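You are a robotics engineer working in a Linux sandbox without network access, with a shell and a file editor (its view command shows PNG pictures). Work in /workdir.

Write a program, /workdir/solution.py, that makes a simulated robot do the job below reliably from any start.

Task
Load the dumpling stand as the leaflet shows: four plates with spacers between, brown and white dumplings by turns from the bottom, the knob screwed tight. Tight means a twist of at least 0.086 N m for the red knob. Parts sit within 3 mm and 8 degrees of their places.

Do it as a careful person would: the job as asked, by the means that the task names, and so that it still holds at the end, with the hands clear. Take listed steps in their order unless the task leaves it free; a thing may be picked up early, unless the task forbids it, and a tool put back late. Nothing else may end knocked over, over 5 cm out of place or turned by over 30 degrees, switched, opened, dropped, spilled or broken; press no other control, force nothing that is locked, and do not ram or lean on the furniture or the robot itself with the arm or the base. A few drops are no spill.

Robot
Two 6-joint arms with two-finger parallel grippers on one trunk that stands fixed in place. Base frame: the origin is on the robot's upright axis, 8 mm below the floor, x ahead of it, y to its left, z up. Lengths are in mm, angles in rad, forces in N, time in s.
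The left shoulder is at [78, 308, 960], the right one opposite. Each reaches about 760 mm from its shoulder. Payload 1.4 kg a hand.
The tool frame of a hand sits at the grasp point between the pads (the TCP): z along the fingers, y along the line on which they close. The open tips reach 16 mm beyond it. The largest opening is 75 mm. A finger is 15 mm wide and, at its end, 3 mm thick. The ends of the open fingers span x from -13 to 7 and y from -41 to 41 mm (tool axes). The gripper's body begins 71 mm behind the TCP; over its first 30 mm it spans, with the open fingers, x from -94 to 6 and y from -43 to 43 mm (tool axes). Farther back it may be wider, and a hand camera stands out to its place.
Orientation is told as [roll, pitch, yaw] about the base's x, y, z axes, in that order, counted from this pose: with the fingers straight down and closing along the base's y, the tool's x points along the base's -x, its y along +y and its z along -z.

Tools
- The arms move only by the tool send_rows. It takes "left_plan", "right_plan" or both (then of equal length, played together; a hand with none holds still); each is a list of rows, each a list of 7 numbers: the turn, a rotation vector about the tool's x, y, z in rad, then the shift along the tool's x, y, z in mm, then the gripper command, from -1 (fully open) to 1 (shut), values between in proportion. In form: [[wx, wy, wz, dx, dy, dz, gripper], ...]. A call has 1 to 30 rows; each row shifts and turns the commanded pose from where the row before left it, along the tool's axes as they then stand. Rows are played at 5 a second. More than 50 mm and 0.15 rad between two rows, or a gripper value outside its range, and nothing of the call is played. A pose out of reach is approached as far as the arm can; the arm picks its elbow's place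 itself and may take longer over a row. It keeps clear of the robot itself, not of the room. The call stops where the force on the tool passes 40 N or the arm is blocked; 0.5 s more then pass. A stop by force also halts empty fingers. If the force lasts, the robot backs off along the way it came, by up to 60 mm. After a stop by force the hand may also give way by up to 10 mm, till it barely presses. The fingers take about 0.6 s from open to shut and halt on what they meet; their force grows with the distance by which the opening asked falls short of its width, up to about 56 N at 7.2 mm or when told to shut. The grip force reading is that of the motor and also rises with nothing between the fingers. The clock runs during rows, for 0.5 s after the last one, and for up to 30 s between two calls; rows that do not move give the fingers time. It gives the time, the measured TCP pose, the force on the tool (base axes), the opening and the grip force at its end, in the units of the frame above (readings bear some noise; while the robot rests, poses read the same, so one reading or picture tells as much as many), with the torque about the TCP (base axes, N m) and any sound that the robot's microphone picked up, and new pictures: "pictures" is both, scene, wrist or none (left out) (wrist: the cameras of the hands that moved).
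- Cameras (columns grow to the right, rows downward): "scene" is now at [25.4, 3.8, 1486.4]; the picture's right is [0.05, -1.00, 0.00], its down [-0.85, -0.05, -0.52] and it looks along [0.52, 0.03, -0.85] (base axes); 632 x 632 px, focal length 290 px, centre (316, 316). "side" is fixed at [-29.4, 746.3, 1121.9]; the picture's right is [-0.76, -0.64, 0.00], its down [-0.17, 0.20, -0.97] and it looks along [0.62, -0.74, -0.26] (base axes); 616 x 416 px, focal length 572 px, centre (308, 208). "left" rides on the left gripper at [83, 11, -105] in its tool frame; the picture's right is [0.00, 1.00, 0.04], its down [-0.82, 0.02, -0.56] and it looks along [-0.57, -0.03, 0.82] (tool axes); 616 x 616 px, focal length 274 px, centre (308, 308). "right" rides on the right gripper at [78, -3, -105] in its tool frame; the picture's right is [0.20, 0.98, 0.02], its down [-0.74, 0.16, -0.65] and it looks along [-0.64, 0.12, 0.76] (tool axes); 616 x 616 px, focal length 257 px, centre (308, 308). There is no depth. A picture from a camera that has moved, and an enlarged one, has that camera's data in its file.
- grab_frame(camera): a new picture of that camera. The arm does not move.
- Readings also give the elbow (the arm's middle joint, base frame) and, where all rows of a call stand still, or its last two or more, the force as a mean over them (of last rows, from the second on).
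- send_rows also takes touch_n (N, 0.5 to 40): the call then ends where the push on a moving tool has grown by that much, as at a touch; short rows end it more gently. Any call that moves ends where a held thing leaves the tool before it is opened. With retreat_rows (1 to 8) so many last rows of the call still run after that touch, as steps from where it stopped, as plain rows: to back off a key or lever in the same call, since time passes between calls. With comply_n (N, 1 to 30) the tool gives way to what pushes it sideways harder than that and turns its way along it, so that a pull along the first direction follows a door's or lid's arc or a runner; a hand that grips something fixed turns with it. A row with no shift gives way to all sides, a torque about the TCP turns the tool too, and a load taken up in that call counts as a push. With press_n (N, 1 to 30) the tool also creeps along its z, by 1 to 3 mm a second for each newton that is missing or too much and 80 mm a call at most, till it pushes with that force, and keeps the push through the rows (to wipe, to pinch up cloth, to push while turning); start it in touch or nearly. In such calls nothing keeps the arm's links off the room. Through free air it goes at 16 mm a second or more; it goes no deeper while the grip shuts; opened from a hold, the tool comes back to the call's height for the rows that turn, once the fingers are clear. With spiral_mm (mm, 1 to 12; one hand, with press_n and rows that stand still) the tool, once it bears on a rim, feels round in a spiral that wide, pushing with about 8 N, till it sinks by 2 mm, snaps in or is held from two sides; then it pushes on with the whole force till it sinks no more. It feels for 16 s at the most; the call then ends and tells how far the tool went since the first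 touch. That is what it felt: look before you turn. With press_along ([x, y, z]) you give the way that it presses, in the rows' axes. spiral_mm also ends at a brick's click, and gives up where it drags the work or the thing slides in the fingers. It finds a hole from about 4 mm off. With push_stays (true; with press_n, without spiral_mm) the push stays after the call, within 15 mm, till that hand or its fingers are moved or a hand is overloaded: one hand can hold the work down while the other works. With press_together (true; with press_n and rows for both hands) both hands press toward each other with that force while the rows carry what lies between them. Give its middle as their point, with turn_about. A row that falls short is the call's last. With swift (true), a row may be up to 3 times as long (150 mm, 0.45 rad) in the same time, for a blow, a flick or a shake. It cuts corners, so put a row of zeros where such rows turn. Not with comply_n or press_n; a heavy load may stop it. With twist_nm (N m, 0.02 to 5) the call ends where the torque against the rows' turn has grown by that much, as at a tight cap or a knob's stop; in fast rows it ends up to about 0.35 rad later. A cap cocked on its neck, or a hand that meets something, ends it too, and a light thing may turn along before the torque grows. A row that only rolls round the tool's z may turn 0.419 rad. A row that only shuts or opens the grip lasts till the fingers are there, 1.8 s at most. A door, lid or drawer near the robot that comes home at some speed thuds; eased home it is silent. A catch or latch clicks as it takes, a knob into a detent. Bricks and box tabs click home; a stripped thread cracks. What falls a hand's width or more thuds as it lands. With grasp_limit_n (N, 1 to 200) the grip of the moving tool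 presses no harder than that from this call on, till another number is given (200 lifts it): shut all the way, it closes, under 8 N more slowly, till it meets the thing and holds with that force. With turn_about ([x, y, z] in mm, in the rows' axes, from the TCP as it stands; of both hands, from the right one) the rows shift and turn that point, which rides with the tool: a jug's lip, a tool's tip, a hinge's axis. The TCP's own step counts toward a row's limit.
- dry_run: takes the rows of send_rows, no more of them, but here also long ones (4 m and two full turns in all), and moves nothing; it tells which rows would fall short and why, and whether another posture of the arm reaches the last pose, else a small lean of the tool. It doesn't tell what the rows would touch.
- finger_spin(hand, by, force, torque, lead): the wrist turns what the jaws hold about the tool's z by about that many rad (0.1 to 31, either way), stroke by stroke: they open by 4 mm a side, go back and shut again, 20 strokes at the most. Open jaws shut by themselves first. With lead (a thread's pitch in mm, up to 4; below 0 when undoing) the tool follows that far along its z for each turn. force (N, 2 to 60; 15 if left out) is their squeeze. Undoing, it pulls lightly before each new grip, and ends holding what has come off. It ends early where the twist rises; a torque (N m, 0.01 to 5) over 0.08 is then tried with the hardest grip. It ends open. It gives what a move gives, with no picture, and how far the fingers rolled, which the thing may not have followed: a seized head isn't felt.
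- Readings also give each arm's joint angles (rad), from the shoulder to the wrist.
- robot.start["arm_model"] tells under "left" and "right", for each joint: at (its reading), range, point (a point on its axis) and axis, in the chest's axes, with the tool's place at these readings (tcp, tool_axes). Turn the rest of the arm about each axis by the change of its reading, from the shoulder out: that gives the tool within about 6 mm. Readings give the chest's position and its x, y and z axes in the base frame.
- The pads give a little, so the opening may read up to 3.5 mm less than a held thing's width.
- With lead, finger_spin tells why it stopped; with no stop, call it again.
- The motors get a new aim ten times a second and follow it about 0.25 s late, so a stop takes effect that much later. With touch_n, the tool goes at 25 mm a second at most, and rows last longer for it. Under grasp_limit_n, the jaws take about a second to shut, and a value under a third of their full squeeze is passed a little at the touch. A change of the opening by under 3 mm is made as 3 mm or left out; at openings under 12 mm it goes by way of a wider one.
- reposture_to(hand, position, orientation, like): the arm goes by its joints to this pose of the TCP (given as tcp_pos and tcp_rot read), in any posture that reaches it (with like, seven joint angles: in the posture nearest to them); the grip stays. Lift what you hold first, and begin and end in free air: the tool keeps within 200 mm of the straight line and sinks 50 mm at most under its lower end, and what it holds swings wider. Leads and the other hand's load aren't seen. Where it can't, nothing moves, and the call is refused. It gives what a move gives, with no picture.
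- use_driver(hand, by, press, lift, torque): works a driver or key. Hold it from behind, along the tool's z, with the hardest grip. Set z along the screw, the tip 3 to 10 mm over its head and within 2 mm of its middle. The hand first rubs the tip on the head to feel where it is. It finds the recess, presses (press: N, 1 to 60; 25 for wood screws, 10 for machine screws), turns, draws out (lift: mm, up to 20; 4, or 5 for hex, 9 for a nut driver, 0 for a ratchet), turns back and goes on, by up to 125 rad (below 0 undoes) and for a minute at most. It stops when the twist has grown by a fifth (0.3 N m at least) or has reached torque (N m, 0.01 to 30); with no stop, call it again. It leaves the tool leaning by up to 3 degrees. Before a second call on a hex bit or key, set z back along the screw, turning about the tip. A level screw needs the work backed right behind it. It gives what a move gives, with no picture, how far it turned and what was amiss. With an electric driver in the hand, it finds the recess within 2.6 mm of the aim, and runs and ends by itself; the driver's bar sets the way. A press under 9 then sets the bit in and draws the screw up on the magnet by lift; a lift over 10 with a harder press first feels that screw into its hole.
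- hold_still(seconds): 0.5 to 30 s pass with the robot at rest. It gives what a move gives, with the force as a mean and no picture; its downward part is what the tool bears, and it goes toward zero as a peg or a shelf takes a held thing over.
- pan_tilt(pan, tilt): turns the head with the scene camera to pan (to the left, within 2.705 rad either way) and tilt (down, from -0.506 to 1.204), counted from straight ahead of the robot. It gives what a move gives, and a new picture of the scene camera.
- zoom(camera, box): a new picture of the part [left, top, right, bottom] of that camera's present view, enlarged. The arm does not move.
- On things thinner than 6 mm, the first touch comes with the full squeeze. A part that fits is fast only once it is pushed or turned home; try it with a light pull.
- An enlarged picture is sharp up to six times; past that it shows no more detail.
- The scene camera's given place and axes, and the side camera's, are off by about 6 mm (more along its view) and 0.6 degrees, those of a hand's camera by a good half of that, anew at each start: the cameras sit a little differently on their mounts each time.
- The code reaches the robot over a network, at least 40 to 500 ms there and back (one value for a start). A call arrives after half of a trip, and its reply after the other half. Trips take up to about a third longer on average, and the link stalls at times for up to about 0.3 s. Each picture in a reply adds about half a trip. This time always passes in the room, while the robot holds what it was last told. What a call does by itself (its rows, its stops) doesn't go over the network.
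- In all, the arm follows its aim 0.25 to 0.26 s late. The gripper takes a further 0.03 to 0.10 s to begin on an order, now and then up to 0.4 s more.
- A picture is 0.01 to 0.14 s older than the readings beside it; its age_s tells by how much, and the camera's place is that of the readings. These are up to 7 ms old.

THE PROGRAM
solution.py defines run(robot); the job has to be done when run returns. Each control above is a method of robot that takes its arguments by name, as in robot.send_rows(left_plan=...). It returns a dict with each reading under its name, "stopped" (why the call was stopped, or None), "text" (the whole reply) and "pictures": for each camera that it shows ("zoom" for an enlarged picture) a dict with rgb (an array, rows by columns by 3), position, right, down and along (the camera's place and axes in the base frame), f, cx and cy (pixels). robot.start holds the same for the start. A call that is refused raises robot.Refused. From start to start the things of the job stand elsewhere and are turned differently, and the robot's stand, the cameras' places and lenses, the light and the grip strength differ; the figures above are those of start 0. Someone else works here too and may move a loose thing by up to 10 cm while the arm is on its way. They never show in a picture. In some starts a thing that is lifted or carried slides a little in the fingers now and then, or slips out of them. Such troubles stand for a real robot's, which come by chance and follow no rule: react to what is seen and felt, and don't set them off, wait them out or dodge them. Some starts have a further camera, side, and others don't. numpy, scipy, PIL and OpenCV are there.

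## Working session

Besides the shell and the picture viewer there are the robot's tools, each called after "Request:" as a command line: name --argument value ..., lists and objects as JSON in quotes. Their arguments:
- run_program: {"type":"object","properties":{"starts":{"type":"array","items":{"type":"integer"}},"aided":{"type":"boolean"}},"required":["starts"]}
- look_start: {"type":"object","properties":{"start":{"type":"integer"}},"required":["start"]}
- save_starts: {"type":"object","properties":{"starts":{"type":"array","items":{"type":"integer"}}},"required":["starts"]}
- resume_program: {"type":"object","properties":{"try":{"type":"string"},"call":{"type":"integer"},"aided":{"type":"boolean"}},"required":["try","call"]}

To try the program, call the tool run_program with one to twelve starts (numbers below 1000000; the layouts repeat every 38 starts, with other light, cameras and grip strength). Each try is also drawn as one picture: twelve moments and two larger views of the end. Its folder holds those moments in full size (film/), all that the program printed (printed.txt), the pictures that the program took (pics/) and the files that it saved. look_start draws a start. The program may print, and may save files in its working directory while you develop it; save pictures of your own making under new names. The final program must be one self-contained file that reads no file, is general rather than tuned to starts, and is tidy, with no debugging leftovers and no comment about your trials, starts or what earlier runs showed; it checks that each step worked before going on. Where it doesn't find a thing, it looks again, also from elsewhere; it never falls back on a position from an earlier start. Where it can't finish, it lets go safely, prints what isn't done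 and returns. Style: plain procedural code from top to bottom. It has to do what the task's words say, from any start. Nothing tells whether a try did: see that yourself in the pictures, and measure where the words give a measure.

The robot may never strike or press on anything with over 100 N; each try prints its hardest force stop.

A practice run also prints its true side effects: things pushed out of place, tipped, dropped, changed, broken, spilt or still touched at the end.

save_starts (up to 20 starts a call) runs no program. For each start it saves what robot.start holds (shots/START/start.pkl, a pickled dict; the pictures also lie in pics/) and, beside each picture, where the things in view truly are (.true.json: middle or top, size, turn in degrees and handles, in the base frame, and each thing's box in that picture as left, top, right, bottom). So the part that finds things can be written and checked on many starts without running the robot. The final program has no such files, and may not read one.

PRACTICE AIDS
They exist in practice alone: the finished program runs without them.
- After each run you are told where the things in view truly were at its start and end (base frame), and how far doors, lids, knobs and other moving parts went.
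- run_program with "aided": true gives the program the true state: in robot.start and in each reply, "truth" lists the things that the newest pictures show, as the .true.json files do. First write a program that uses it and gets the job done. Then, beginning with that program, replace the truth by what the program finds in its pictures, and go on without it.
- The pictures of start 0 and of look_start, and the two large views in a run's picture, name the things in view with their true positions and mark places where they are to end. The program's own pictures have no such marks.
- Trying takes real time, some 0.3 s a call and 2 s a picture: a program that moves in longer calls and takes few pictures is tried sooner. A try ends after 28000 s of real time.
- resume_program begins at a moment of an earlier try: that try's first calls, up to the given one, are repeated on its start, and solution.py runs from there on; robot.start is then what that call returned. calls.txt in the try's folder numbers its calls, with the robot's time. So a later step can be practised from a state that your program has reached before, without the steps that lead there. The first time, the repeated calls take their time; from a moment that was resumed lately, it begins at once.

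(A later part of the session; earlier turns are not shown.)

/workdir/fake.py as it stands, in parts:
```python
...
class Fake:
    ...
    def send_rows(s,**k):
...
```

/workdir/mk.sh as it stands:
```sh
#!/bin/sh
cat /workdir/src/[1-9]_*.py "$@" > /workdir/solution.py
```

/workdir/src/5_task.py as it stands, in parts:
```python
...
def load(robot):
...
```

```bash
cd /workdir && cat > gs.py <<'E'
import pickle,sys,glob,numpy as np
for d in sorted(glob.glob(f'runs/{sys.argv[1]}_*')):
    try: log=pickle.load(open(d+'/log.pkl','rb'))
    except Exception as e: print(d,e); continue
    out=[]
    for i,(n,k,r) in enumerate(log):
        if n=='send_rows' and k.get('grasp_limit_n',200)<10:
            s='right' if 'right_plan' in k else 'left'
            ask=37.5*(1-k[s+'_plan'][-1][6])
            nx=[x for x in log[i+1:i+4] if x[0]=='send_rows'][:1]
            r2=nx[0][2] if nx else r
            out.append('%d:%.1f/%.1f%s>%.1f/%.1f%s'%(i,r[s+'_finger_gap'],r[s+'_gripper_force'],'!' if r['stopped'] else '',r2[s+'_finger_gap'],r2[s+'_gripper_force'],'!' if r2['stopped'] else ''))
    print(d,'ask %.1f'%ask,' '.join(out[:int(sys.argv[2])]))
E
python3 gs.py 019 14; python3 gs.py 017 14
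```

```text
runs/019_start10 ask 28.6 202:28.0/2.6!>28.2/3.0 220:27.6/2.6!>27.6/3.0 239:28.4/3.4!>28.4/2.9 260:29.4/1.4>29.4/1.6 301:27.4/3.6!>27.4/4.9 319:27.6/6.2!>27.2/4.8 339:27.8/4.0!>27.8/3.1 358:29.2/1.7>29.2/2.2 384:27.0/4.4!>27.2/4.1 402:29.2/2.7>29.2/2.6 531:29.6/2.0!>28.4/0.1 552:28.0/0.2>28.0/0.2 592:28.0/0.5>28.0/0.1 633:28.0/0.0>28.0/0.0
runs/019_start11 ask 29.4 73:27.7/2.6!>27.7/2.3 91:28.4/2.6!>28.4/2.2 110:28.4/2.6!>28.4/2.5 128:23.1/8.4!>29.0/0.5 147:28.4/2.0!>28.4/2.2 165:27.7/4.2!>28.1/4.6 184:28.4/2.1!>28.4/2.7 207:30.0/0.1>30.0/0.0 224:30.0/0.1>30.0/0.0
runs/019_start12 ask 29.1 96:28.4/1.9!>28.7/2.9 115:28.1/3.1!>28.4/3.0 133:30.4/0.8>30.4/0.8 181:30.4/0.7>30.4/1.2 187:29.0/0.1>29.0/0.0 204:28.4/2.2!>28.7/2.5 223:29.0/2.6!>29.0/2.3 244:28.4/2.9!>28.7/2.5 262:27.4/3.3!>27.4/4.3 283:30.4/1.1>29.0/0.0! 286:29.0/0.1>29.0/0.0 304:29.4/1.7>29.4/2.0 332:30.4/1.4>30.4/1.4 519:30.4/1.3>30.4/1.4
runs/019_start14 ask 30.2 76:29.6/2.2!>29.6/3.1 98:31.1/1.3>31.1/1.6 148:29.3/2.8!>29.3/3.7 169:31.2/1.2>31.4/1.0 196:29.5/2.5!>29.5/2.7 214:30.8/1.3>30.8/1.9 360:29.5/3.1!>29.6/3.0 380:30.9/1.3>30.9/1.7 431:27.9/5.8!>31.4/2.6 449:29.8/0.1!>29.9/0.4 472:30.5/2.6>30.5/2.6 525:31.4/1.9>31.4/2.2 657:28.8/4.7!>28.9/5.0 677:30.7/0.6!>31.1/2.3
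runs/019_start16 ask 30.4 82:33.3/1.8>33.3/1.0 121:29.4/2.7!>29.7/3.1 140:30.0/1.7!>30.2/2.2 158:29.7/3.5!>29.7/4.0 176:31.1/1.7>31.1/1.9 202:33.3/1.4>33.3/1.6 314:29.7/3.0!>29.7/3.1 333:30.2/2.6!>30.2/2.2 352:28.8/4.5!>29.1/5.1 371:31.1/1.9>31.4/1.2 410:29.7/2.9!>29.7/3.3 428:30.2/1.9!>30.2/3.2 448:29.4/2.2!>29.7/2.7 467:31.9/1.0>31.9/1.3
runs/019_start18 ask 30.8 112:29.7/4.2!>29.7/4.2 130:30.2/3.1!>30.2/4.2 150:30.5/2.5!>30.5/2.8 170:30.2/3.0!>30.2/3.5 188:32.2/1.4>32.2/1.7 229:31.9/2.0>31.9/1.5 257:30.5/3.2!>30.5/3.0 277:30.2/2.6!>30.2/2.7 298:30.5/3.2!>30.8/3.0 318:31.1/1.4>31.1/1.5
runs/019_start19 ask 28.6 81:27.6/3.4!>27.6/4.4 102:28.5/3.1!>28.5/3.4 122:27.6/2.6!>27.8/4.0 142:28.5/3.3!>28.5/3.4 160:28.8/3.3>28.8/3.1 208:29.2/2.2>29.2/1.7 238:27.6/3.2!>27.6/3.1 256:29.2/1.5>29.2/1.2
runs/019_start2 ask 30.1 108:29.4/2.7!>29.4/3.2 130:31.4/1.1>31.4/1.8 178:31.2/1.6>31.2/1.6 202:30.6/2.6>30.6/2.4 298:30.6/2.1>30.6/2.8 340:24.4/7.8!>30.0/0.0 358:29.9/0.1>29.9/0.0 377:30.0/0.4>30.0/0.4 395:30.0/0.5>30.0/0.4 414:30.1/0.8>30.1/0.3 432:29.9/0.1!>30.0/0.1 450:30.5/2.0>30.6/2.3 477:29.6/0.0>29.6/0.1 496:29.6/0.0>29.6/0.1
runs/019_start3 ask 30.0 70:30.6/2.4>30.6/1.9 111:28.6/4.4!>28.6/4.7 130:24.4/5.4!>30.0/0.1 152:28.3/1.1>28.3/1.2 181:29.7/2.9!>29.7/3.5 199:30.4/2.4>30.4/2.8 299:29.7/2.9!>29.7/2.2 318:30.8/2.1>30.8/1.9 360:29.5/2.4!>29.5/2.1 378:30.8/1.3>30.8/1.1 406:29.5/3.1!>29.5/3.4 425:28.3/3.8!>28.5/3.9 443:32.1/2.9!>30.0/0.8 461:30.1/0.4!>30.1/0.9
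runs/019_start6 ask 29.1 65:30.2/1.0>30.2/1.6 70:29.3/1.7>29.3/1.1 136:30.4/1.0>30.4/0.9 163:30.2/1.4>30.2/1.0 168:28.7/0.1>28.7/0.0 185:29.3/3.2>29.3/2.4! 188:29.3/2.3>29.3/3.1 286:28.4/2.0!>28.7/2.3 304:29.0/2.3!>29.0/2.6 325:28.7/2.7!>28.7/3.2 343:28.4/2.7!>28.4/2.7 361:30.2/1.0>30.2/1.1 402:28.7/2.6!>28.7/2.9 420:29.9/1.5>29.9/1.6
runs/019_start7 ask 29.3 69:28.3/2.6!>28.7/2.9 87:28.3/3.0!>28.3/3.4 106:28.7/3.7!>28.7/3.2 124:28.3/2.6!>28.3/3.3 154:30.1/2.5>30.1/2.1 203:29.7/1.7>29.7/1.6 231:29.4/2.6!>29.4/2.8 251:29.4/2.2>29.4/2.6 262:29.4/2.5>29.4/2.7 266:29.4/2.2!>29.4/2.1 268:29.4/1.6!>29.4/2.6 270:29.4/2.6!>29.4/2.4 272:29.4/2.2!>29.4/1.9! 275:29.4/2.2!>29.4/2.2!
runs/019_start8 ask 30.3 105:30.4/2.9>30.4/2.5 148:30.4/2.7>30.4/3.2 178:30.4/3.0>30.4/3.3! 181:30.4/3.7>30.4/3.6 284:31.1/1.5>31.1/1.9 325:31.1/1.9>31.1/1.5 353:30.4/3.4>30.8/3.5 448:31.8/1.6>31.8/0.9 487:30.4/3.1!>30.4/3.1 507:30.4/2.8>30.8/2.9 535:31.8/1.4>31.8/2.0 636:30.4/2.6!>30.4/2.8 654:30.4/2.0>30.4/2.8 704:29.0/4.5!>29.0/5.4
runs/017_start0 ask 0.0 89:29.5/3.1>29.5/3.0 126:30.2/1.3>30.2/1.5 151:30.5/1.8>30.5/2.3 249:29.3/2.7>29.3/2.4 288:31.4/1.3>31.4/1.4 311:30.5/2.4>30.5/2.5 447:29.5/3.1>29.5/3.3 498:29.5/3.0>29.5/2.0 524:30.2/2.7>30.2/2.9 648:29.5/3.6>29.5/3.0 695:29.5/3.1>29.5/2.9 718:29.3/2.4>29.3/2.6
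runs/017_start1 ask 0.0 66:30.6/2.4>30.6/2.2 123:31.6/2.3>31.6/2.7 154:31.0/2.3>31.0/2.6 238:30.4/3.1>30.4/3.5 283:32.2/2.0>32.2/1.1 310:32.2/1.4>32.2/1.5 399:30.8/3.3>30.8/3.0 449:30.8/3.5>30.8/3.3 479:31.8/0.8>31.8/1.2 560:30.4/2.8>30.4/2.8 607:29.2/4.3>29.2/4.4 633:30.8/3.4>30.8/3.0
runs/017_start13 ask 0.0 76:30.5/1.8>30.5/1.4 126:29.5/4.8>29.5/4.4 152:29.5/3.5>17.5/0.1! 154:0.0/0.0>10.0/0.0 169:31.0/1.1>31.0/1.3 263:30.2/3.2>30.2/3.1 308:29.5/3.6>29.5/3.4 346:30.5/3.3>30.5/3.1 428:33.2/1.0>33.2/1.1 474:31.2/1.8>31.2/1.6 499:29.8/3.5>29.8/3.6 588:33.2/1.3>33.2/1.7 627:29.8/3.6>29.8/3.5 654:28.8/4.9>28.8/5.1
runs/017_start15 ask 0.0 72:28.9/2.6>28.9/2.9 120:27.7/4.9>27.7/4.8 149:29.2/3.1>29.2/3.3 240:28.9/3.2>28.9/3.3 294:30.0/1.1>30.0/1.2 320:29.6/1.8>29.6/1.6 414:29.2/3.3>29.2/3.0 457:29.2/2.9>29.2/2.5 482:28.1/5.3>28.1/4.9 570:28.9/3.7>28.9/3.3 609:28.9/3.2>28.9/3.1 635:23.4/11.7>24.6/6.3
runs/017_start17 ask 0.0 82:30.6/3.2>30.6/2.6 119:32.9/1.1>32.9/0.9 143:30.6/3.0>30.6/2.8 225:30.1/2.6>30.1/2.2 263:32.9/1.2>32.9/0.8 289:28.5/4.6>28.5/4.4 374:28.3/5.0>28.3/5.2 411:29.4/3.4>29.4/3.0 439:29.4/2.5>29.4/2.4 529:30.1/3.4>30.1/3.5 568:28.8/5.2>28.8/4.7 593:29.4/3.7>29.4/4.0
runs/017_start18 ask 0.0 97:30.5/3.1>30.5/2.8 137:30.8/3.4>30.8/3.2 161:23.8/13.1>23.8/6.4 245:31.4/1.4>31.4/1.3 283:30.8/2.5>30.5/3.0 314:30.2/2.8>30.2/3.3 412:30.5/2.2>30.5/2.8 456:30.2/3.3>30.2/2.9 480:30.5/3.3>30.5/2.6 573:30.8/3.1>30.5/3.2 616:30.5/2.9>30.5/3.6 650:30.2/3.0>30.2/3.7
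runs/017_start2 ask 0.0 74:29.7/2.9>29.7/3.2 116:31.3/2.2>31.3/1.4 140:30.7/2.2>30.7/3.1 224:32.9/1.2>32.9/1.3 266:28.9/4.3>28.9/4.5 289:31.5/1.8>31.5/1.2 373:29.2/2.7>29.2/2.7 414:29.5/2.8>29.5/3.3 440:30.6/3.0>30.6/2.4
runs/017_start3 ask 0.0 71:29.7/3.3>29.7/2.9 129:30.4/2.0>30.4/2.8 160:29.7/2.2>29.7/3.0 258:28.8/4.0>28.8/4.5 307:30.4/2.2>30.4/1.2 341:29.7/3.1>29.7/3.4 440:24.3/12.9>24.0/5.0 479:29.5/2.9>29.5/3.2 507:30.1/2.6>30.1/3.0 602:25.9/6.6>26.6/5.9 663:31.0/1.5>31.0/2.2
runs/017_start4 ask 0.0 68:30.4/1.2>30.2/1.0 110:31.0/1.6>31.0/1.3 135:28.6/2.9>28.6/3.1 226:28.3/3.3>28.3/3.6 265:28.5/2.2>28.5/1.8 286:29.4/1.7>29.4/2.3 369:28.5/2.7>28.5/3.1 408:28.5/2.9>28.5/3.2 440:28.6/3.2>28.6/3.2 527:29.1/3.0>29.1/2.4 570:28.5/2.2>28.5/1.9 596:28.6/3.4>28.6/3.2
runs/017_start5 ask 0.0 66:29.3/1.7>29.3/2.2 106:30.0/1.0>30.0/1.3 129:30.4/1.7>30.4/2.0 213:29.6/2.5>29.6/2.5 251:28.9/4.0>28.9/3.4 286:28.1/2.4>28.1/2.0 382:30.0/1.2>30.0/0.9 424:29.6/2.7>29.6/2.8 450:28.9/3.2>28.9/2.7 542:28.1/3.5>28.1/2.2 588:27.7/4.8>27.7/4.9 616:28.1/3.5>28.1/3.2
runs/017_start6 ask 0.0 150:28.4/2.1>28.4/2.0 193:28.4/3.2>28.4/3.3 221:28.1/2.9>28.1/2.1 348:27.3/4.0>27.3/4.5 389:27.5/4.9>27.5/4.4 413:29.0/2.7>29.0/2.6
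runs/017_start9 ask 0.0 64:31.3/1.7>31.3/1.3 104:28.9/4.4>28.9/3.9 127:31.5/1.2>31.5/1.1 224:29.7/3.2>29.7/3.1 262:30.4/1.9>30.4/2.3 297:31.3/1.2>31.3/1.1 380:29.2/2.7>29.2/2.4 419:29.7/2.5>29.7/2.8 445:29.4/3.8>29.2/3.0 531:30.6/2.6>30.6/2.6 572:30.4/2.3>30.4/2.5 596:30.1/3.1>30.1/3.1
```

```bash
cd /workdir && sed -n 318,422p src/5_task.py; cat src/9_dev.py
```

```text
        points = (on_rod(0) + step for spare in (10, 3) for step in steps if fits(on_rod(0) + step, spare))
        grip = best_grip([stand], [spot(point) for point in itertools.islice(points, 1)])
        if grip:
            pick(robot, *grip[:4])
            set_down(robot, grip[1], stand, grip[4])
            inspect(robot, 5)


def inspect(robot, slack=2):
    """Looks at the stand with both hands."""
    for side in sorted(SIDE, key=lambda side: norm(where(ARMS[side])[:2, 3] - on_rod(0)[:2])):
        watch(robot, side)
    doubt_stand(slack)
    look(robot, SIDE, on_rod(95), 260)


def fetch(robot, kind, colour, target):
    """Gets such a part into a hand so that it can go to the target. Gives arm, part, and heading and lean."""
    for _ in range(5):
        for part in parts(state='held'):
            options = []
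            for lean in target['lean'] + np.array([0, .03, -.03]):
                score, heading = best_heading(part['side'], part, part['pose'], dict(target, lean=lean))
                options.append((score - 100 * abs(lean), heading, lean))
            score, *hold = max(options)
            trace('note', 'hold', score, np.degrees(hold), 'tilt', 180 - lean_of(part['pose']) / DEG)
            if score > -np.inf:
                T = placing(kind, part['pose'], target['point'], *hold)
                watch(robot, OTHER[part['side']], [raised(T, up) for up in np.linspace(0, target['lift'] + 20, 4)])
                return part['side'], part, hold
            put_back(robot, part)
            survey(robot)
        choices = parts(kind=kind, colour=colour, state='loose')
        choices = [part for part in choices if on_stand(part)] or choices
        if not choices:
            raise RuntimeError(f'no further {colour} {kind} is to be seen')
        for side in SIDE:
            watch(robot, side)
        grip = best_grip(choices, [target])
        if grip:
            pick(robot, *grip[:4])
        else:
            set_aside(robot, choices)
    raise RuntimeError(f'no {kind} can be brought to the stand')


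def put_back(robot, part):
    targets = [spot(point, lean=lean) for point in free_places(part) for lean in (0, 90, -90)]
    set_down(robot, part['side'], part, max(targets, key=lambda target: best_heading(
        part['side'], part, part['pose'], target)[0] - 30 * abs(target['lean'])))


# ---------------------------------------------------------------- loading the stand

CREEP = 2.5 * DEG  # a plate is dragged clockwise by about this much when the part above it is turned


def level(part):
    return apply(inv(sized(where(MODEL['stand']))), where(part)[:3, 3])[2]


def stack_height():
    return COLLAR_TOP + sum(HEIGHT[part['kind']] for part in LOADED if part['kind'] in ('plate', 'spacer'))


def drop_on_rod(part):
    """Notes that a part which has left the fingers on the rod should have slid down to its seat."""
    knob = part['kind'] == 'knob'
    turned = bearing((inv(where(MODEL['stand'])) @ where(part))[:3, 0])
    seat = shift(0, 0, (ROD_TOP - 8 if knob else stack_height()) * MODEL['scale']) @ turn(2, turned)
    attach(part, MODEL['stand'], seat, [.4, .4, 1 + knob, .02, .02, .08]).update(state='loose', doubts=0)


def left_on_rod(robot, kind):
    """The part that an interrupted step has already got onto the rod, or None."""
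    for part in parts(kind=kind, state='loose'):
        if part['on'] is MODEL['stand']:
            inspect(robot)
            if not part['seen']:
                part['state'] = 'missing'
                raise RuntimeError(f'the {kind} is not on the rod')
            return part
    return None


def start_on_rod(robot, side, part, hold):
    """Brings the held part's hole over the rod's tip, and feels that it goes on."""
    def goal(height):
        return placing(part['kind'], part['pose'], on_rod(ROD_TOP + height), *hold)

    travel(robot, side, goal(22))
    sight(robot, side, part, on_rod(130), 280)
    for _ in range(5):
        settle(robot, side, goal(7), .9, 2)
        sight(robot, side, part, on_rod(ROD_TOP), 170)
        settle(robot, side, goal(2.5), .5, 1.5)
        dip(robot, side, 17)
        trace('note', 'dip', level(part) - ROD_TOP, (where(part)[:3, 3] - on_rod(ROD_TOP))[:2])
        if level(part) < ROD_TOP - (5 if part['kind'] == 'knob' else 8):
            return
        dip(robot, side, -16)
        doubt_stand()
    raise RuntimeError(f"the {part['kind']} does not go onto the rod")




import pickle, sys, os, traceback, time, copy
np.set_printoptions(precision=2, suppress=True, linewidth=250)
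DEV = {'n': 0, 'fits': [], 'log': [], 'out': None, 't': 0, 'last': {}}
RESUME = None
def say(*a):
    if DEV['out'] is None: DEV['out'] = open('trace.txt', 'w')
    print(f"[{DEV['n']} {DEV['t']:.0f}s]", *[f'{x:.2f}' if isinstance(x, float) else x for x in a], file=DEV['out'], flush=True)
def nm(p): return (p['colour'] if p['kind'] == 'dumpling' else p['kind'])[:2] + str([i for i, x in enumerate(PARTS) if x is p][0])
def caller():
    f = sys._getframe(2); o = []
    while f and f.f_code.co_name not in ('run', 'load', 'persist'): o.append(f.f_code.co_name); f = f.f_back
    return '<'.join([n for n in o[1:] if n != 'look'][:2])
def state(): return (dict(MODEL, views={k: dict(v, rgb=np.zeros(v['rgb'].shape[:2] + (0,))) for k, v in MODEL['views'].items()}), NODES, PARTS, LOADED, ARMS, CAMERAS, DEV['n'])
def restore(fn):
    m, n, p, l, a, c, DEV['n'] = pickle.load(open(fn, 'rb')); MODEL.update(m); NODES[:] = n; PARTS[:] = p; LOADED[:] = l; ARMS.update(a); CAMERAS.update(c)
def trace(what, *a):
    if what == 'fit': DEV['fits'].append(a)
    elif what == 'look':
        pic = a[0]; name = [k for k, v in CAMERAS.items() if v is pic['camera']][0]; im = pic['rgb'].copy(); F = [t for t in DEV['fits'] if t[0] is pic]; DEV['fits'] = []
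        for t in F:
            ok = t[3] >= .55 and t[4] <= 30
            for u in t[2][::2]: cv2.circle(im, tuple(int(v) for v in np.clip((u - .5) * 16, -1e5, 1e5)), 8, (0, 255, 255) if ok else (255, 0, 255), -1, cv2.LINE_AA, 4)
        k = 1 if name == 'scene' else -1
        cv2.imwrite(f"o{pic.get('n', 0):04d}.jpg", im[::k, ::k, ::-1], [1, 88])
        say('look', name, caller(), f"s={MODEL['scale']:.3f}", len(F), ' '.join(f"{nm(t[1])}{'*' * (t[1]['state'] == 'held')}:{t[3]:.2f}/{t[4]:.0f}" + ('(%.1f %.1f %.1f|%.1f %.1f)' % (*t[7][:3], norm(t[7][3:5]) / DEG, t[7][5] / DEG) if t[1]['state'] == 'held' or t[4] > 8 else '') for t in F if t[1]['state'] == 'held' or t[3] < .55 or t[4] > 8))
    elif what == 'drive': say('  drive', a[0], a[1], a[2].astype(int), (a[3] * 1e3).round(1), 'F', DEV['last'].get(a[0] + '_ft_force'), 'gap', DEV['last'].get(a[0] + '_finger_gap'))
    elif what == 'settle': say(' settle', caller(), *a)
    elif what == 'plan': b = a[1]; say('PLAN', float(a[0]), *([nm(b[0]), middle(b[0]).round(), b[1], np.degrees(b[2:4]).round(), b[4]['point'].round(), b[4].get('lean', '')] if b else []))
    elif what == 'note': say('NOTE', *a)
    elif what == 'seek': DEV['fits'] = []; say('seek', nm(a[0]), np.array(a[1]) if len(a[1]) < 20 else (np.argmax(a[1]), np.sort(a[1])[-4:]))
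    elif what == 'candidate':
        if a[2] and (DEV['n'] > 8 or a[0]['state'] != 'loose' or lean_of(a[0]['pose']) > .3): say('FOUND' if a[0]['state'] == 'loose' else 'cand', nm(a[0]), float(a[1]), middle(a[0]).round(), 'lean', lean_of(a[0]['pose']) / DEG, *[float(t[3]) for t in DEV['fits'][-1:]])
        DEV['fits'] = []
    elif what == 'step': say('STEP', *a, [(nm(p), round(float(p['doubts']), 1)) for p in known_parts() if p['doubts'] > .9]); pickle.dump(state(), open(f"c{DEV['n']:04d}.pkl", 'wb'))
class Proxy:
    def __init__(s, robot): s.r = robot; s.start = robot.start; s.Refused = robot.Refused; s.truth = {}; s.keep('start', {}, robot.start)
    def keep(s, name, kw, r):
        for p in (r.get('pictures') or {}).values(): p['n'] = DEV['n']
        DEV['log'].append((name, kw, {k: ({c: {a: b for a, b in p.items() if a != 'rgb'} for c, p in v.items()} if k == 'pictures' else v) for k, v in r.items()}))
        if 'time_s' in r: DEV['t'] = r['time_s']; DEV['last'] = r
        extra = [l for l in r['text'].split('\n') if l and not l.startswith(('left_', 'right_', 'time_s', 'chest', 'head')) and 'times; it has' not in l and l != 'taken' and 'joints allow' not in l]
        if extra and name != 'start': say('TEXT', name, extra)
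        for i, t in enumerate(r.get('truth') or []):
            v = (*t['centre'], t.get('tilt'), t.get('yaw')); old = s.truth.setdefault(t['name'], set())
            if v not in old and name != 'start' and (DEV['n'] > 30 or t['name'] == 'stand foot'): say('TRUTH', t['name'], v)
            old.add(v)
    def __getattr__(s, name):
        def call(**kw):
            r = getattr(s.r, name)(**kw); DEV['n'] += 1; s.keep(name, kw, r); return r
        return call
_run = run
def run(robot):
    try:
        if RESUME: MODEL['vacant'] = []; restore(RESUME); robot = Proxy(robot); load(robot); withdraw(robot)
        else: _run(Proxy(robot))
    except BaseException: say(traceback.format_exc()); print(traceback.format_exc().splitlines()[-1])
    finally: pickle.dump(DEV['log'], open('log.pkl', 'wb')); say('END', len(LOADED), 'cpu', time.process_time())
```

```bash
cd /workdir && cat > /tmp/x1.py <<'E'
def run(robot):
    def g(gap, n=1, **kw):
        r = robot.send_rows(right_plan=[[0,0,0,0,0,0,1-gap/37.5]]*n, **kw)
        return '%.1f/%.1f%s' % (r['right_finger_gap'], r['right_gripper_force'], '!' if r['stopped'] else '')
    for wide in (45, 40, 35):
        for ask in (30, 29, 28.4):
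            o = []
            for i in range(10):
                g(wide, 2, grasp_limit_n=200)
                o.append(g(ask, 2))
            print(wide, ask, *o)
E
./mk.sh /tmp/x1.py; grep -n "^72 \|^ *72" runs/019_start11/calls.txt | cut -c1-200; sed -n 70,75p runs/019_start11/calls.txt | cut -c1-160
```

```text
72:72 154.9 s send_rows
70 152.9 s send_rows
71 154.0 s send_rows
72 154.9 s send_rows
73 157.2 s send_rows
74 158.3 s send_rows
75 159.8 s send_rows
```

Request:
resume_program --try "019_start11" --call 72 --aided true

```text
start 11: the program ran to its end; ended at 390 s after 180 calls; force stops 0; side effects: stand dumpling broken; stand dumpling is still touched; picture: runs/020_start11/film.png
truly, at the start (base frame, mm): stand foot middle [539.0, -97.0, 836.0], turned -98.0 degrees; steamer plate middle [543.0, 88.0, 754.0], turned 48.0 degrees; brown dumpling middle [479.0, -413.0, 765.0], turned -31.0 degrees; brown dumpling middle [418.0, -396.0, 765.0], turned -117.0 degrees; brown dumpling middle [356.0, -407.0, 765.0], turned 65.0 degrees; black spacer middle [380.0, -20.0, 753.0], turned 141.0 degrees; steamer plate middle [548.0, 253.0, 754.0], turned -119.0 degrees; white dumpling middle [513.0, -299.0, 765.0], turned 121.0 degrees; white dumpling middle [443.0, -295.0, 765.0], turned 36.0 degrees; white dumpling middle [363.0, -272.0, 765.0], turned 89.0 degrees; black spacer middle [370.0, -67.0, 753.0], turned 131.0 degrees; steamer plate middle [395.0, 99.0, 754.0], turned 104.0 degrees; brown dumpling middle [494.0, -369.0, 765.0], turned -155.0 degrees; brown dumpling middle [439.0, -349.0, 765.0], turned -138.0 degrees; brown dumpling middle [384.0, -335.0, 765.0], turned 64.0 degrees; black spacer middle [372.0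, -120.0, 753.0], turned -107.0 degrees
truly, at the end (base frame, mm): stand foot middle [539.0, -97.0, 836.0], turned -98.0 degrees; steamer plate middle [543.0, 88.0, 754.0], turned 48.0 degrees; brown dumpling middle [479.0, -413.0, 765.0], turned -31.0 degrees; brown dumpling middle [418.0, -396.0, 765.0], turned -117.0 degrees; brown dumpling middle [356.0, -408.0, 765.0], turned 68.0 degrees; black spacer middle [380.0, -20.0, 753.0], turned 141.0 degrees; steamer plate middle [548.0, 253.0, 754.0], turned -119.0 degrees; white dumpling middle [513.0, -299.0, 765.0], turned 121.0 degrees; white dumpling middle [443.0, -295.0, 765.0], turned 36.0 degrees; white dumpling middle [363.0, -272.0, 765.0], turned 89.0 degrees; black spacer middle [370.0, -67.0, 753.0], turned 131.0 degrees; steamer plate middle [539.0, -97.0, 771.0], turned 116.0 degrees; brown dumpling middle [494.0, -368.0, 765.0], turned -155.0 degrees; brown dumpling middle [439.0, -349.0, 765.0], turned -138.0 degrees; brown dumpling middle [384.0, -335.0, 765.0], turned 64.0 degrees; black spacer middle [372.0, -120.0, 753.0], turned -107.0 degrees
45 30 30.4/1.2 28.4/2.0! 29.0/1.4! 28.1/2.1! 29.0/2.2! 30.4/0.8! 30.4/0.0 30.4/0.0 30.4/0.1 30.4/0.1
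45 29 29.4/0.0 29.4/0.0 29.4/0.0 29.4/0.1 29.4/0.1 29.4/0.0 29.4/0.1 29.4/0.0 29.4/0.1 29.4/0.0
45 28.4 28.4/1.0 28.4/0.0 28.4/0.4 28.4/0.0 28.4/0.2 28.4/0.1 28.4/0.1 28.4/0.0 28.4/0.1 28.4/0.1
40 30 30.4/0.2 30.4/0.1 30.4/0.0 30.4/0.2 30.4/0.0 30.4/0.1 30.4/0.0 30.4/0.1 30.4/0.1 30.4/0.0
40 29 29.4/0.0 29.4/0.0 29.4/0.0 29.4/0.0 29.4/0.1 29.4/0.1 29.4/0.0 29.4/0.0 29.4/0.0 29.4/0.1
40 28.4 28.4/0.0 28.4/0.1 28.4/0.1 28.4/0.2 28.4/0.0 28.4/0.1 28.4/0.0 28.4/0.0 28.4/0.0 28.4/0.1
35 30 30.4/0.1 30.4/0.1 30.4/0.0 30.4/0.0 30.4/0.0 30.4/0.0 30.4/0.1 30.4/0.1 30.4/0.1 30.4/0.0
35 29 29.4/0.1 29.4/0.0 29.4/0.1 29.4/0.1 29.4/0.1 29.4/0.1 29.4/0.1 29.4/0.1 29.4/0.1 29.4/0.0
35 28.4 28.4/0.1 28.4/0.0 28.4/0.0 28.4/0.1 28.4/0.0 28.4/0.0 28.4/0.0 28.4/0.1 28.4/0.1 28.4/0.1
```

```bash
cd /workdir && cat > /tmp/x0.py <<'E'
T0=[0]
def g(robot, gap, n=1, **kw):
    r = robot.send_rows(right_plan=[[0,0,0,0,0,0,1-x/37.5] for x in np.atleast_1d(gap).tolist()]*n, **kw)
    dt = r['time_s']-T0[0]; T0[0]=r['time_s']
    return '%.1f/%.1f%s(%.1f)' % (r['right_finger_gap'], r['right_gripper_force'], '!' if r['stopped'] else '', dt)
E
cat /tmp/x0.py > /tmp/x1.py; cat >> /tmp/x1.py <<'E'
def run(robot):
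    g(robot, 45, grasp_limit_n=200)
    for step in (.5, 1, 1.4, 1.6, 2, 2.5, 3.1):
        g(robot, 38); g(robot, 46)
        print('step', step, *['%.1f:' % (46-step*i) + g(robot, 46-step*i) for i in range(1, min(9, int(11/step)+1))])
    for ask in (31, 30.5, 30, 29.5, 29, 28.5, 28):
        o = []
        for i in range(8):
            g(robot, 40); g(robot, ask + 4)
            o.append(g(robot, ask))
        print(ask, *o)
E
./mk.sh /tmp/x1.py
```

```text
(no output)
```

Request:
resume_program --try "019_start11" --call 72 --aided true

```text
start 11: the program ran to its end; ended at 406 s after 224 calls; force stops 0; side effects: stand dumpling broken; stand dumpling is still touched; picture: runs/021_start11/film.png
truly, at the start (base frame, mm): stand foot middle [539.0, -97.0, 836.0], turned -98.0 degrees; steamer plate middle [543.0, 88.0, 754.0], turned 48.0 degrees; brown dumpling middle [479.0, -413.0, 765.0], turned -31.0 degrees; brown dumpling middle [418.0, -396.0, 765.0], turned -117.0 degrees; brown dumpling middle [356.0, -407.0, 765.0], turned 65.0 degrees; black spacer middle [380.0, -20.0, 753.0], turned 141.0 degrees; steamer plate middle [548.0, 253.0, 754.0], turned -119.0 degrees; white dumpling middle [513.0, -299.0, 765.0], turned 121.0 degrees; white dumpling middle [443.0, -295.0, 765.0], turned 36.0 degrees; white dumpling middle [363.0, -272.0, 765.0], turned 89.0 degrees; black spacer middle [370.0, -67.0, 753.0], turned 131.0 degrees; steamer plate middle [395.0, 99.0, 754.0], turned 104.0 degrees; brown dumpling middle [494.0, -369.0, 765.0], turned -155.0 degrees; brown dumpling middle [439.0, -349.0, 765.0], turned -138.0 degrees; brown dumpling middle [384.0, -335.0, 765.0], turned 64.0 degrees; black spacer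 middle [372.0, -120.0, 753.0], turned -107.0 degrees
truly, at the end (base frame, mm): stand foot middle [539.0, -97.0, 836.0], turned -98.0 degrees; steamer plate middle [543.0, 88.0, 754.0], turned 48.0 degrees; brown dumpling middle [479.0, -413.0, 765.0], turned -31.0 degrees; brown dumpling middle [418.0, -396.0, 765.0], turned -117.0 degrees; brown dumpling middle [356.0, -408.0, 765.0], turned 68.0 degrees; black spacer middle [380.0, -20.0, 753.0], turned 141.0 degrees; steamer plate middle [548.0, 253.0, 754.0], turned -119.0 degrees; white dumpling middle [513.0, -299.0, 765.0], turned 121.0 degrees; white dumpling middle [443.0, -295.0, 765.0], turned 36.0 degrees; white dumpling middle [363.0, -272.0, 765.0], turned 89.0 degrees; black spacer middle [370.0, -67.0, 753.0], turned 131.0 degrees; steamer plate middle [539.0, -97.0, 771.0], turned 116.0 degrees; brown dumpling middle [494.0, -368.0, 765.0], turned -155.0 degrees; brown dumpling middle [439.0, -349.0, 765.0], turned -138.0 degrees; brown dumpling middle [384.0, -335.0, 765.0], turned 64.0 degrees; black spacer middle [372.0, -120.0, 753.0], turned -107.0 degrees
step 0.5 45.5:45.9/0.1(1.0) 45.0:45.9/0.1(0.9) 44.5:45.9/0.0(1.0) 44.0:42.9/0.0(0.9) 43.5:42.9/0.2(1.0) 43.0:42.9/0.1(0.9) 42.5:42.9/0.2(1.0) 42.0:42.9/0.0(0.9)
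step 1 45.0:45.9/0.1(1.0) 44.0:42.9/0.1(1.4) 43.0:42.9/0.0(1.0) 42.0:42.9/0.0(0.9) 41.0:39.9/0.1(1.5) 40.0:39.9/0.1(0.9) 39.0:39.9/0.1(0.9) 38.0:37.0/0.0(1.5)
step 1.4 44.6:45.9/0.0(0.9) 43.2:42.9/0.1(1.5) 41.8:42.9/0.0(0.9) 40.4:39.9/0.1(1.5) 39.0:39.9/0.1(1.0) 37.6:37.0/0.0(0.9) 36.2:37.0/0.1(1.0)
step 1.6 44.4:45.9/0.1(0.9) 42.8:42.9/0.1(1.5) 41.2:39.9/0.0(1.4) 39.6:39.9/0.0(1.0) 38.0:37.0/0.0(1.4) 36.4:37.0/0.1(1.0)
step 2 44.0:42.9/0.0(1.5) 42.0:42.9/0.1(0.9) 40.0:39.9/0.2(1.0) 38.0:37.0/0.1(1.4) 36.0:37.0/0.1(1.0)
step 2.5 43.5:42.9/0.0(1.4) 41.0:39.9/0.0(1.5) 38.5:39.9/0.2(0.9) 36.0:36.0/0.0(0.9)
step 3.1 42.9:42.9/0.1(0.9) 39.8:39.9/0.0(1.5) 36.7:37.0/0.0(1.4)
31 31.0/0.5!(1.4) 30.0/4.4!(1.1) 30.7/0.0(1.4) 30.7/0.0(1.5) 30.7/0.0(1.0) 30.7/0.1(1.5) 30.7/0.1(1.5) 30.7/0.1(1.4)
30.5 30.7/0.0(1.2) 30.7/0.0(1.1) 30.7/0.0(1.0) 30.7/0.0(1.2) 30.7/0.0(0.9) 30.7/0.1(0.9) 30.7/0.1(1.1) 30.7/0.0(1.0)
30 29.7/0.0(1.4) 29.7/0.1(1.5) 29.7/0.0(1.0) 29.7/0.1(1.5) 29.7/0.1(1.5) 29.7/0.1(1.4) 29.7/0.1(0.9) 29.7/0.0(1.4)
29.5 29.7/0.0(1.1) 29.7/0.1(1.0) 29.7/0.1(1.1) 29.7/0.1(1.1) 29.7/0.0(0.9) 29.7/0.0(1.1) 29.7/0.1(1.0) 29.7/0.1(1.1)
29 28.7/1.0(1.4) 29.0/0.8(0.9) 29.0/0.6(1.4) 29.0/0.1(1.4) 29.0/0.1(1.0) 29.0/0.1(1.1) 29.0/0.1(0.9) 29.0/0.1(1.1)
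28.5 28.1/0.8(1.5) 28.4/0.9(0.9) 28.4/0.8(1.4) 28.4/0.6(1.4) 28.7/0.8(0.9) 28.7/1.2(1.3) 28.7/0.5(1.0) 29.0/0.7(0.9)
28 28.1/0.4(1.4) 28.1/0.4(1.2) 26.1/2.0(0.9) 28.1/0.7!(1.1) 28.1/1.1(1.4) 28.1/1.5(1.1) 26.1/1.9(1.1) 28.1/0.9(1.5)
```

```bash
cd /workdir && cat /tmp/x0.py > /tmp/x1.py; cat >> /tmp/x1.py <<'E'
def l(robot, gap, n=1, move=0., **kw):
    r = robot.send_rows(left_plan=[[0,0,0,0,move*(-1)**i,0,1-gap/37.5] for i in range(n)], **kw)
    dt = r['time_s']-T0[0]; T0[0]=r['time_s']
    return '%.1f/%.1f%s(%.1f)' % (r['left_finger_gap'], r['left_gripper_force'], '!' if r['stopped'] else '', dt)
def run(robot):
    for lim in (1, 1.5, 3, 6, 10, 200):
        o = []
        for n in (1, 1, 2, 3, 4, 5, 6, 8, 10):
            l(robot, 75, 4, grasp_limit_n=200)
            o.append('%d:' % n + l(robot, 0, n, 1., grasp_limit_n=lim))
        print('lim', lim, *o)
        l(robot, 75, 4, grasp_limit_n=200)
        o = [l(robot, 0, 1, 1., grasp_limit_n=lim)]
        time.sleep(3)
        o += [l(robot, 0, 1, 1.) for i in range(3)]
        print('  sleep', *o)
        o = []
        for ask in (60, 56, 52, 48, 44, 40):
            o.append('%d:' % ask + l(robot, ask + 15, 4, grasp_limit_n=200) + l(robot, ask, 1, 1., grasp_limit_n=lim) + l(robot, ask, 1, 1.))
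        print('  ask', *o)
E
./mk.sh /tmp/x1.py
```

```text
(no output)
```

Request:
resume_program --try "019_start11" --call 72

```text
start 11: the program ran to its end; ended at 550 s after 246 calls; force stops 0; side effects: none; picture: runs/022_start11/film.png
truly, at the start (base frame, mm): stand foot middle [539.0, -97.0, 836.0], turned -98.0 degrees; steamer plate middle [543.0, 88.0, 754.0], turned 48.0 degrees; brown dumpling middle [479.0, -413.0, 765.0], turned -31.0 degrees; brown dumpling middle [418.0, -396.0, 765.0], turned -117.0 degrees; brown dumpling middle [356.0, -407.0, 765.0], turned 65.0 degrees; black spacer middle [380.0, -20.0, 753.0], turned 141.0 degrees; steamer plate middle [548.0, 253.0, 754.0], turned -119.0 degrees; white dumpling middle [513.0, -299.0, 765.0], turned 121.0 degrees; white dumpling middle [443.0, -295.0, 765.0], turned 36.0 degrees; white dumpling middle [363.0, -272.0, 765.0], turned 89.0 degrees; black spacer middle [370.0, -67.0, 753.0], turned 131.0 degrees; steamer plate middle [395.0, 99.0, 754.0], turned 104.0 degrees; brown dumpling middle [494.0, -369.0, 765.0], turned -155.0 degrees; brown dumpling middle [439.0, -349.0, 765.0], turned -138.0 degrees; brown dumpling middle [384.0, -335.0, 765.0], turned 64.0 degrees; black spacer middle [372.0, -120.0, 753.0], turned -107.0 degrees
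truly, at the end (base frame, mm): stand foot middle [539.0, -97.0, 836.0], turned -98.0 degrees; steamer plate middle [543.0, 88.0, 754.0], turned 48.0 degrees; brown dumpling middle [479.0, -413.0, 765.0], turned -31.0 degrees; brown dumpling middle [418.0, -396.0, 765.0], turned -117.0 degrees; brown dumpling middle [356.0, -407.0, 765.0], turned 65.0 degrees; black spacer middle [380.0, -20.0, 753.0], turned 141.0 degrees; steamer plate middle [548.0, 253.0, 754.0], turned -119.0 degrees; white dumpling middle [513.0, -299.0, 765.0], turned 121.0 degrees; white dumpling middle [443.0, -295.0, 765.0], turned 36.0 degrees; white dumpling middle [363.0, -272.0, 765.0], turned 89.0 degrees; black spacer middle [370.0, -67.0, 753.0], turned 131.0 degrees; steamer plate middle [539.0, -97.0, 771.0], turned 116.0 degrees; brown dumpling middle [494.0, -369.0, 765.0], turned -155.0 degrees; brown dumpling middle [439.0, -349.0, 765.0], turned -138.0 degrees; brown dumpling middle [384.0, -335.0, 765.0], turned 64.0 degrees; black spacer middle [372.0, -120.0, 753.0], turned -107.0 degrees
7.9/0.0(1.4)47.9/0.0(1.0) 44:59.1/0.1(1.8)43.9/0.0(1.4)43.9/0.1(1.0) 40:55.1/0.1(1.7)44.9/0.0(0.9)38.9/0.1(0.9)
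lim 1.5 1:66.0/0.1(1.0) 1:29.0/0.0(3.4) 2:61.7/0.2(1.1) 3:59.7/0.1(1.3) 4:56.8/0.0(1.5) 5:52.8/0.2(1.7) 6:52.8/0.0(2.0) 8:44.9/0.1(2.3) 10:35.6/0.0(2.9)
  sleep 57.1/0.1(1.5) 0.0/0.0(3.9) 0.0/0.1(1.0) 0.0/0.0(0.9)
  ask 60:74.9/0.1(1.9)66.0/0.2(1.0)60.1/0.1(0.9) 56:71.0/0.1(1.8)58.1/0.1(1.1)55.1/0.2(1.0) 52:67.0/0.0(1.7)58.1/0.1(0.9)52.1/0.1(0.9) 48:63.0/0.1(1.7)47.9/0.1(1.5)47.9/0.1(0.9) 44:59.1/0.1(1.7)48.8/0.1(1.0)43.9/0.1(1.0) 40:55.1/0.1(1.7)39.9/0.0(1.4)39.9/0.0(1.0)
lim 3 1:57.1/0.0(1.5) 1:54.1/0.0(1.8) 2:57.1/0.0(1.4) 3:60.1/0.1(1.3) 4:55.8/0.1(1.5) 5:54.1/0.3(1.8) 6:51.2/0.1(1.9) 8:38.9/0.0(2.7) 10:38.0/0.1(3.0)
  sleep 57.1/0.1(1.4) 0.0/0.0(3.9) 0.0/0.1(1.2) 0.0/0.0(0.9)
  ask 60:74.2/0.0(2.1)64.4/0.0(1.0)59.4/0.2(0.9) 56:71.3/0.1(1.6)56.4/0.1(1.3)56.4/0.1(0.9) 52:67.3/0.1(1.7)51.5/0.1(1.4)51.5/0.0(1.0) 48:63.4/0.0(1.6)48.5/0.0(1.4)48.5/0.1(1.0) 44:59.4/0.1(1.7)43.6/0.0(1.5)43.6/0.0(0.9) 40:55.4/0.1(1.7)40.6/0.1(1.4)40.6/0.1(1.0)
lim 6 1:56.8/0.0(1.5) 1:64.7/0.1(1.1) 2:41.6/0.1(2.4) 3:59.7/0.1(1.3) 4:56.8/0.1(1.5) 5:53.5/0.1(1.7) 6:50.5/0.1(1.9) 8:44.6/0.1(2.4) 10:38.6/0.0(2.7)
  sleep 65.7/0.1(0.9) 0.0/0.0(3.9) 0.0/0.1(1.0) 0.0/0.0(0.9)
  ask 60:74.9/0.1(1.9)60.1/0.0(1.4)60.1/0.1(1.0) 56:71.0/0.0(1.7)55.8/0.0(1.4)55.8/0.1(1.0) 52:67.0/0.0(1.8)51.8/0.1(1.5)51.8/0.0(0.9) 48:63.0/0.0(1.8)47.9/0.0(1.4)47.9/0.1(0.9) 44:58.7/0.1(1.8)43.9/0.0(1.4)43.9/0.0(1.0) 40:54.8/0.0(1.7)39.9/0.0(1.5)39.9/0.1(0.9)
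lim 10 1:56.8/0.0(1.4) 1:44.9/0.2(2.3) 2:63.0/0.0(1.1) 3:53.8/0.0(1.7) 4:56.8/0.1(1.5) 5:50.8/0.1(1.9) 6:47.9/0.0(2.0) 8:43.9/0.0(2.4) 10:33.0/0.0(3.1)
  sleep 57.1/0.0(1.6) 0.7/0.1(3.9) 0.7/0.0(0.9) 0.7/0.1(1.0)
  ask 60:74.9/0.1(2.0)63.0/0.0(1.2)60.1/0.0(1.0) 56:71.0/0.0(1.7)56.1/0.1(1.5)56.1/0.1(0.9) 52:67.0/0.0(1.8)52.1/0.0(1.5)52.1/0.0(0.9) 48:63.0/0.1(1.7)47.9/0.1(1.5)47.9/0.1(0.9) 44:59.1/0.0(1.6)44.2/0.1(1.5)44.2/0.0(0.9) 40:55.1/0.0(2.0)40.3/0.1(1.4)40.3/0.2(1.0)
lim 200 1:0.0/42.3(1.4) 1:0.0/41.0(1.4) 2:0.0/45.3(1.6) 3:0.0/44.9(1.3) 4:0.0/45.1(1.5) 5:0.0/42.2(1.7) 6:0.0/41.2(2.0) 8:0.0/45.1(2.4) 10:0.0/41.3(2.7)
  sleep 0.0/42.3(1.6) 0.0/41.9(3.9) 0.0/42.1(0.9) 0.0/42.1(0.9)
  ask 60:74.9/0.0(1.9)60.1/0.0(1.0)60.1/0.1(0.9) 56:71.0/0.1(1.5)56.1/0.0(1.4)56.1/0.0(1.0) 52:67.0/0.1(1.7)52.1/0.0(0.9)52.1/0.1(1.0) 48:63.0/0.1(1.8)47.9/0.1(0.9)47.9/0.1(1.0) 44:59.1/0.1(1.7)43.9/0.1(1.4)43.9/0.1(1.0) 40:55.1/0.0(1.7)39.9/0.1(1.5)39.9/0.1(0.9)
```

```bash
cd /workdir && cat > /tmp/x0.py <<'E'
import collections
def g(robot, gap, n=1, **kw):
    r = robot.send_rows(right_plan=[[0,0,0,0,0,0,1-x/37.5] for x in np.atleast_1d(gap).tolist()]*n, **kw)
    return r['right_finger_gap'], r['right_gripper_force'], bool(r['stopped'])
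def stats(name, o):
    c = collections.defaultdict(list)
    for a in o: c[a[0]].append(a)
    print(name, *['%.1f/%.1fx%d%s' % (k, np.mean([a[1] for a in v]), len(v), '!%d' % sum(a[2] for a in v) if any(a[2] for a in v) else '') for k, v in sorted(c.items())], '| last', '%.1f/%.1f' % o[-1][:2])
E
cat /tmp/x0.py > /tmp/x1.py; cat >> /tmp/x1.py <<'E'
def run(robot):
    for g0, ask in ((33, 31.3), (32, 30.3), (31, 29.3), (30, 28.3), (32, 29), (31, 28)):
        a, b, c = [], [], []
        for i in range(40):
            g(robot, g0 + 6, 2, grasp_limit_n=200)
            a.append(g(robot, g0, 2, grasp_limit_n=1))
            b.append(g(robot, ask, 2))
            c.append(g(robot, ask, 2))
        print(g0, ask); stats(' a', a); stats(' b', b); stats(' c', c)
E
./mk.sh /tmp/x1.py
```

```text
(no output)
```

Request:
resume_program --try "019_start11" --call 72

```text
start 11: the program ran to its end; ended at 1394 s after 960 calls; force stops 0; side effects: stand dumpling broken; stand dumpling is still touched; picture: runs/023_start11/film.png
truly, at the start (base frame, mm): stand foot middle [539.0, -97.0, 836.0], turned -98.0 degrees; steamer plate middle [543.0, 88.0, 754.0], turned 48.0 degrees; brown dumpling middle [479.0, -413.0, 765.0], turned -31.0 degrees; brown dumpling middle [418.0, -396.0, 765.0], turned -117.0 degrees; brown dumpling middle [356.0, -407.0, 765.0], turned 65.0 degrees; black spacer middle [380.0, -20.0, 753.0], turned 141.0 degrees; steamer plate middle [548.0, 253.0, 754.0], turned -119.0 degrees; white dumpling middle [513.0, -299.0, 765.0], turned 121.0 degrees; white dumpling middle [443.0, -295.0, 765.0], turned 36.0 degrees; white dumpling middle [363.0, -272.0, 765.0], turned 89.0 degrees; black spacer middle [370.0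, -67.0, 753.0], turned 131.0 degrees; steamer plate middle [395.0, 99.0, 754.0], turned 104.0 degrees; brown dumpling middle [494.0, -369.0, 765.0], turned -155.0 degrees; brown dumpling middle [439.0, -349.0, 765.0], turned -138.0 degrees; brown dumpling middle [384.0, -335.0, 765.0], turned 64.0 degrees; black spacer middle [372.0, -120.0, 753.0], turned -107.0 degrees
truly, at the end (base frame, mm): stand foot middle [539.0, -97.0, 836.0], turned -98.0 degrees; steamer plate middle [543.0, 88.0, 754.0], turned 48.0 degrees; brown dumpling middle [480.0, -413.0, 765.0], turned -31.0 degrees; brown dumpling middle [418.0, -396.0, 765.0], turned -117.0 degrees; brown dumpling middle [357.0, -409.0, 765.0], turned 68.0 degrees; black spacer middle [380.0, -20.0, 753.0], turned 141.0 degrees; steamer plate middle [548.0, 253.0, 754.0], turned -119.0 degrees; white dumpling middle [513.0, -299.0, 765.0], turned 121.0 degrees; white dumpling middle [443.0, -295.0, 765.0], turned 36.0 degrees; white dumpling middle [364.0, -272.0, 765.0], turned 89.0 degrees; black spacer middle [370.0, -67.0, 753.0], turned 131.0 degrees; steamer plate middle [539.0, -97.0, 771.0], turned 116.0 degrees; brown dumpling middle [494.0, -369.0, 765.0], turned -155.0 degrees; brown dumpling middle [439.0, -349.0, 765.0], turned -138.0 degrees; brown dumpling middle [384.0, -335.0, 765.0], turned 64.0 degrees; black spacer middle [372.0, -120.0, 753.0], turned -107.0 degrees
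33 31.3
 a 31.7/0.0x8 32.0/0.0x3 32.3/0.0x3 32.7/0.1x15 33.0/0.1x7 33.3/0.0x3 33.7/0.0x1 | last 33.0/0.0
 b 29.0/0.6x4 29.4/0.5x5!1 29.7/0.2x3 30.0/0.4x1 31.0/1.1x1 31.7/0.1x19 32.0/0.0x7 | last 29.0/0.1
 c 29.0/0.5x3 29.4/0.6x5 29.7/0.8x4 30.0/0.2x1 31.0/0.7x1 31.7/0.0x19 32.0/0.1x7 | last 29.0/0.3
32 30.3
 a 30.7/0.1x3 31.4/0.1x3 31.7/0.1x18 32.0/0.0x5 32.3/0.1x11 | last 31.7/0.0
 b 27.7/3.6x1 28.1/0.9x5 28.4/0.8x5 28.7/0.8x8 29.0/1.0x1 29.4/0.5x2 30.4/0.0x1 30.7/0.0x12 31.0/0.1x5 | last 30.7/0.0
 c 28.1/0.7x1 28.4/1.2x9 28.7/0.7x8 29.0/0.9x1 29.4/0.6x2 30.4/0.1x2 30.7/0.0x12 31.0/0.0x5 | last 30.7/0.0
31 29.3
 a 29.7/0.1x4 30.0/0.1x4 30.4/0.0x4 30.7/0.1x16 31.0/0.1x9 31.4/0.1x3 | last 30.7/0.0
 b 27.1/0.8x4 27.7/0.6x7 28.1/0.6x9 28.4/0.0x1 29.0/0.8x1 29.4/0.0x2 29.7/0.1x12!1 30.0/0.1x4 | last 28.1/0.8
 c 27.4/0.5x3 27.7/0.8x7 28.1/0.4x9 28.4/0.2x1 29.0/1.1x1 29.4/0.0x2 29.7/0.1x12 30.0/0.1x4 30.4/0.1x1 | last 28.1/0.4
30 28.3
 a 28.7/0.1x1 29.0/0.1x5 29.4/0.0x4 29.7/0.1x19 30.0/0.1x6 30.4/0.1x5 | last 29.7/0.0
 b 26.1/1.1x5 26.4/1.4x7 26.7/0.7x8 27.1/0.6x6 27.7/0.5x2 28.7/0.0x9 29.0/0.1x3 | last 26.1/0.8
 c 26.1/1.3x1 26.4/1.0x5 26.7/0.9x13 27.1/1.1x7 27.7/0.8x2 28.7/0.1x9 29.0/0.1x3 | last 26.4/1.4
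32 29
 a 30.7/0.1x1 31.0/0.1x3 31.4/0.0x6 31.7/0.1x2 32.0/0.1x12 32.3/0.1x16 | last 31.4/0.0
 b 27.4/0.7x6 27.7/0.8x3 28.1/0.3x11 28.4/0.0x15 28.7/0.2x1 29.0/0.1x3 29.4/0.1x1 | last 27.7/0.7
 c 27.4/0.6x6 27.7/0.6x3 28.1/0.2x11 28.4/0.1x15 28.7/0.1x1 29.0/0.1x3 29.4/0.0x1 | last 27.7/0.7
31 28
 a 29.4/0.1x1 29.7/0.0x3 30.0/0.1x3 30.4/0.1x6 30.7/0.1x7 31.0/0.0x9 31.4/0.0x11 | last 30.4/0.0
 b 26.1/0.3x1 26.4/0.9x3 26.7/0.7x5 27.1/0.7x8 27.4/0.8x11 27.7/0.8x5 28.1/0.6x6 28.4/0.1x1 | last 27.7/0.9
 c 26.1/0.6x1 26.4/0.8x3 26.7/0.8x5 27.1/0.7x8 27.4/0.9x11 27.7/0.6x5 28.1/0.5x6 28.4/0.1x1 | last 27.7/1.0
```

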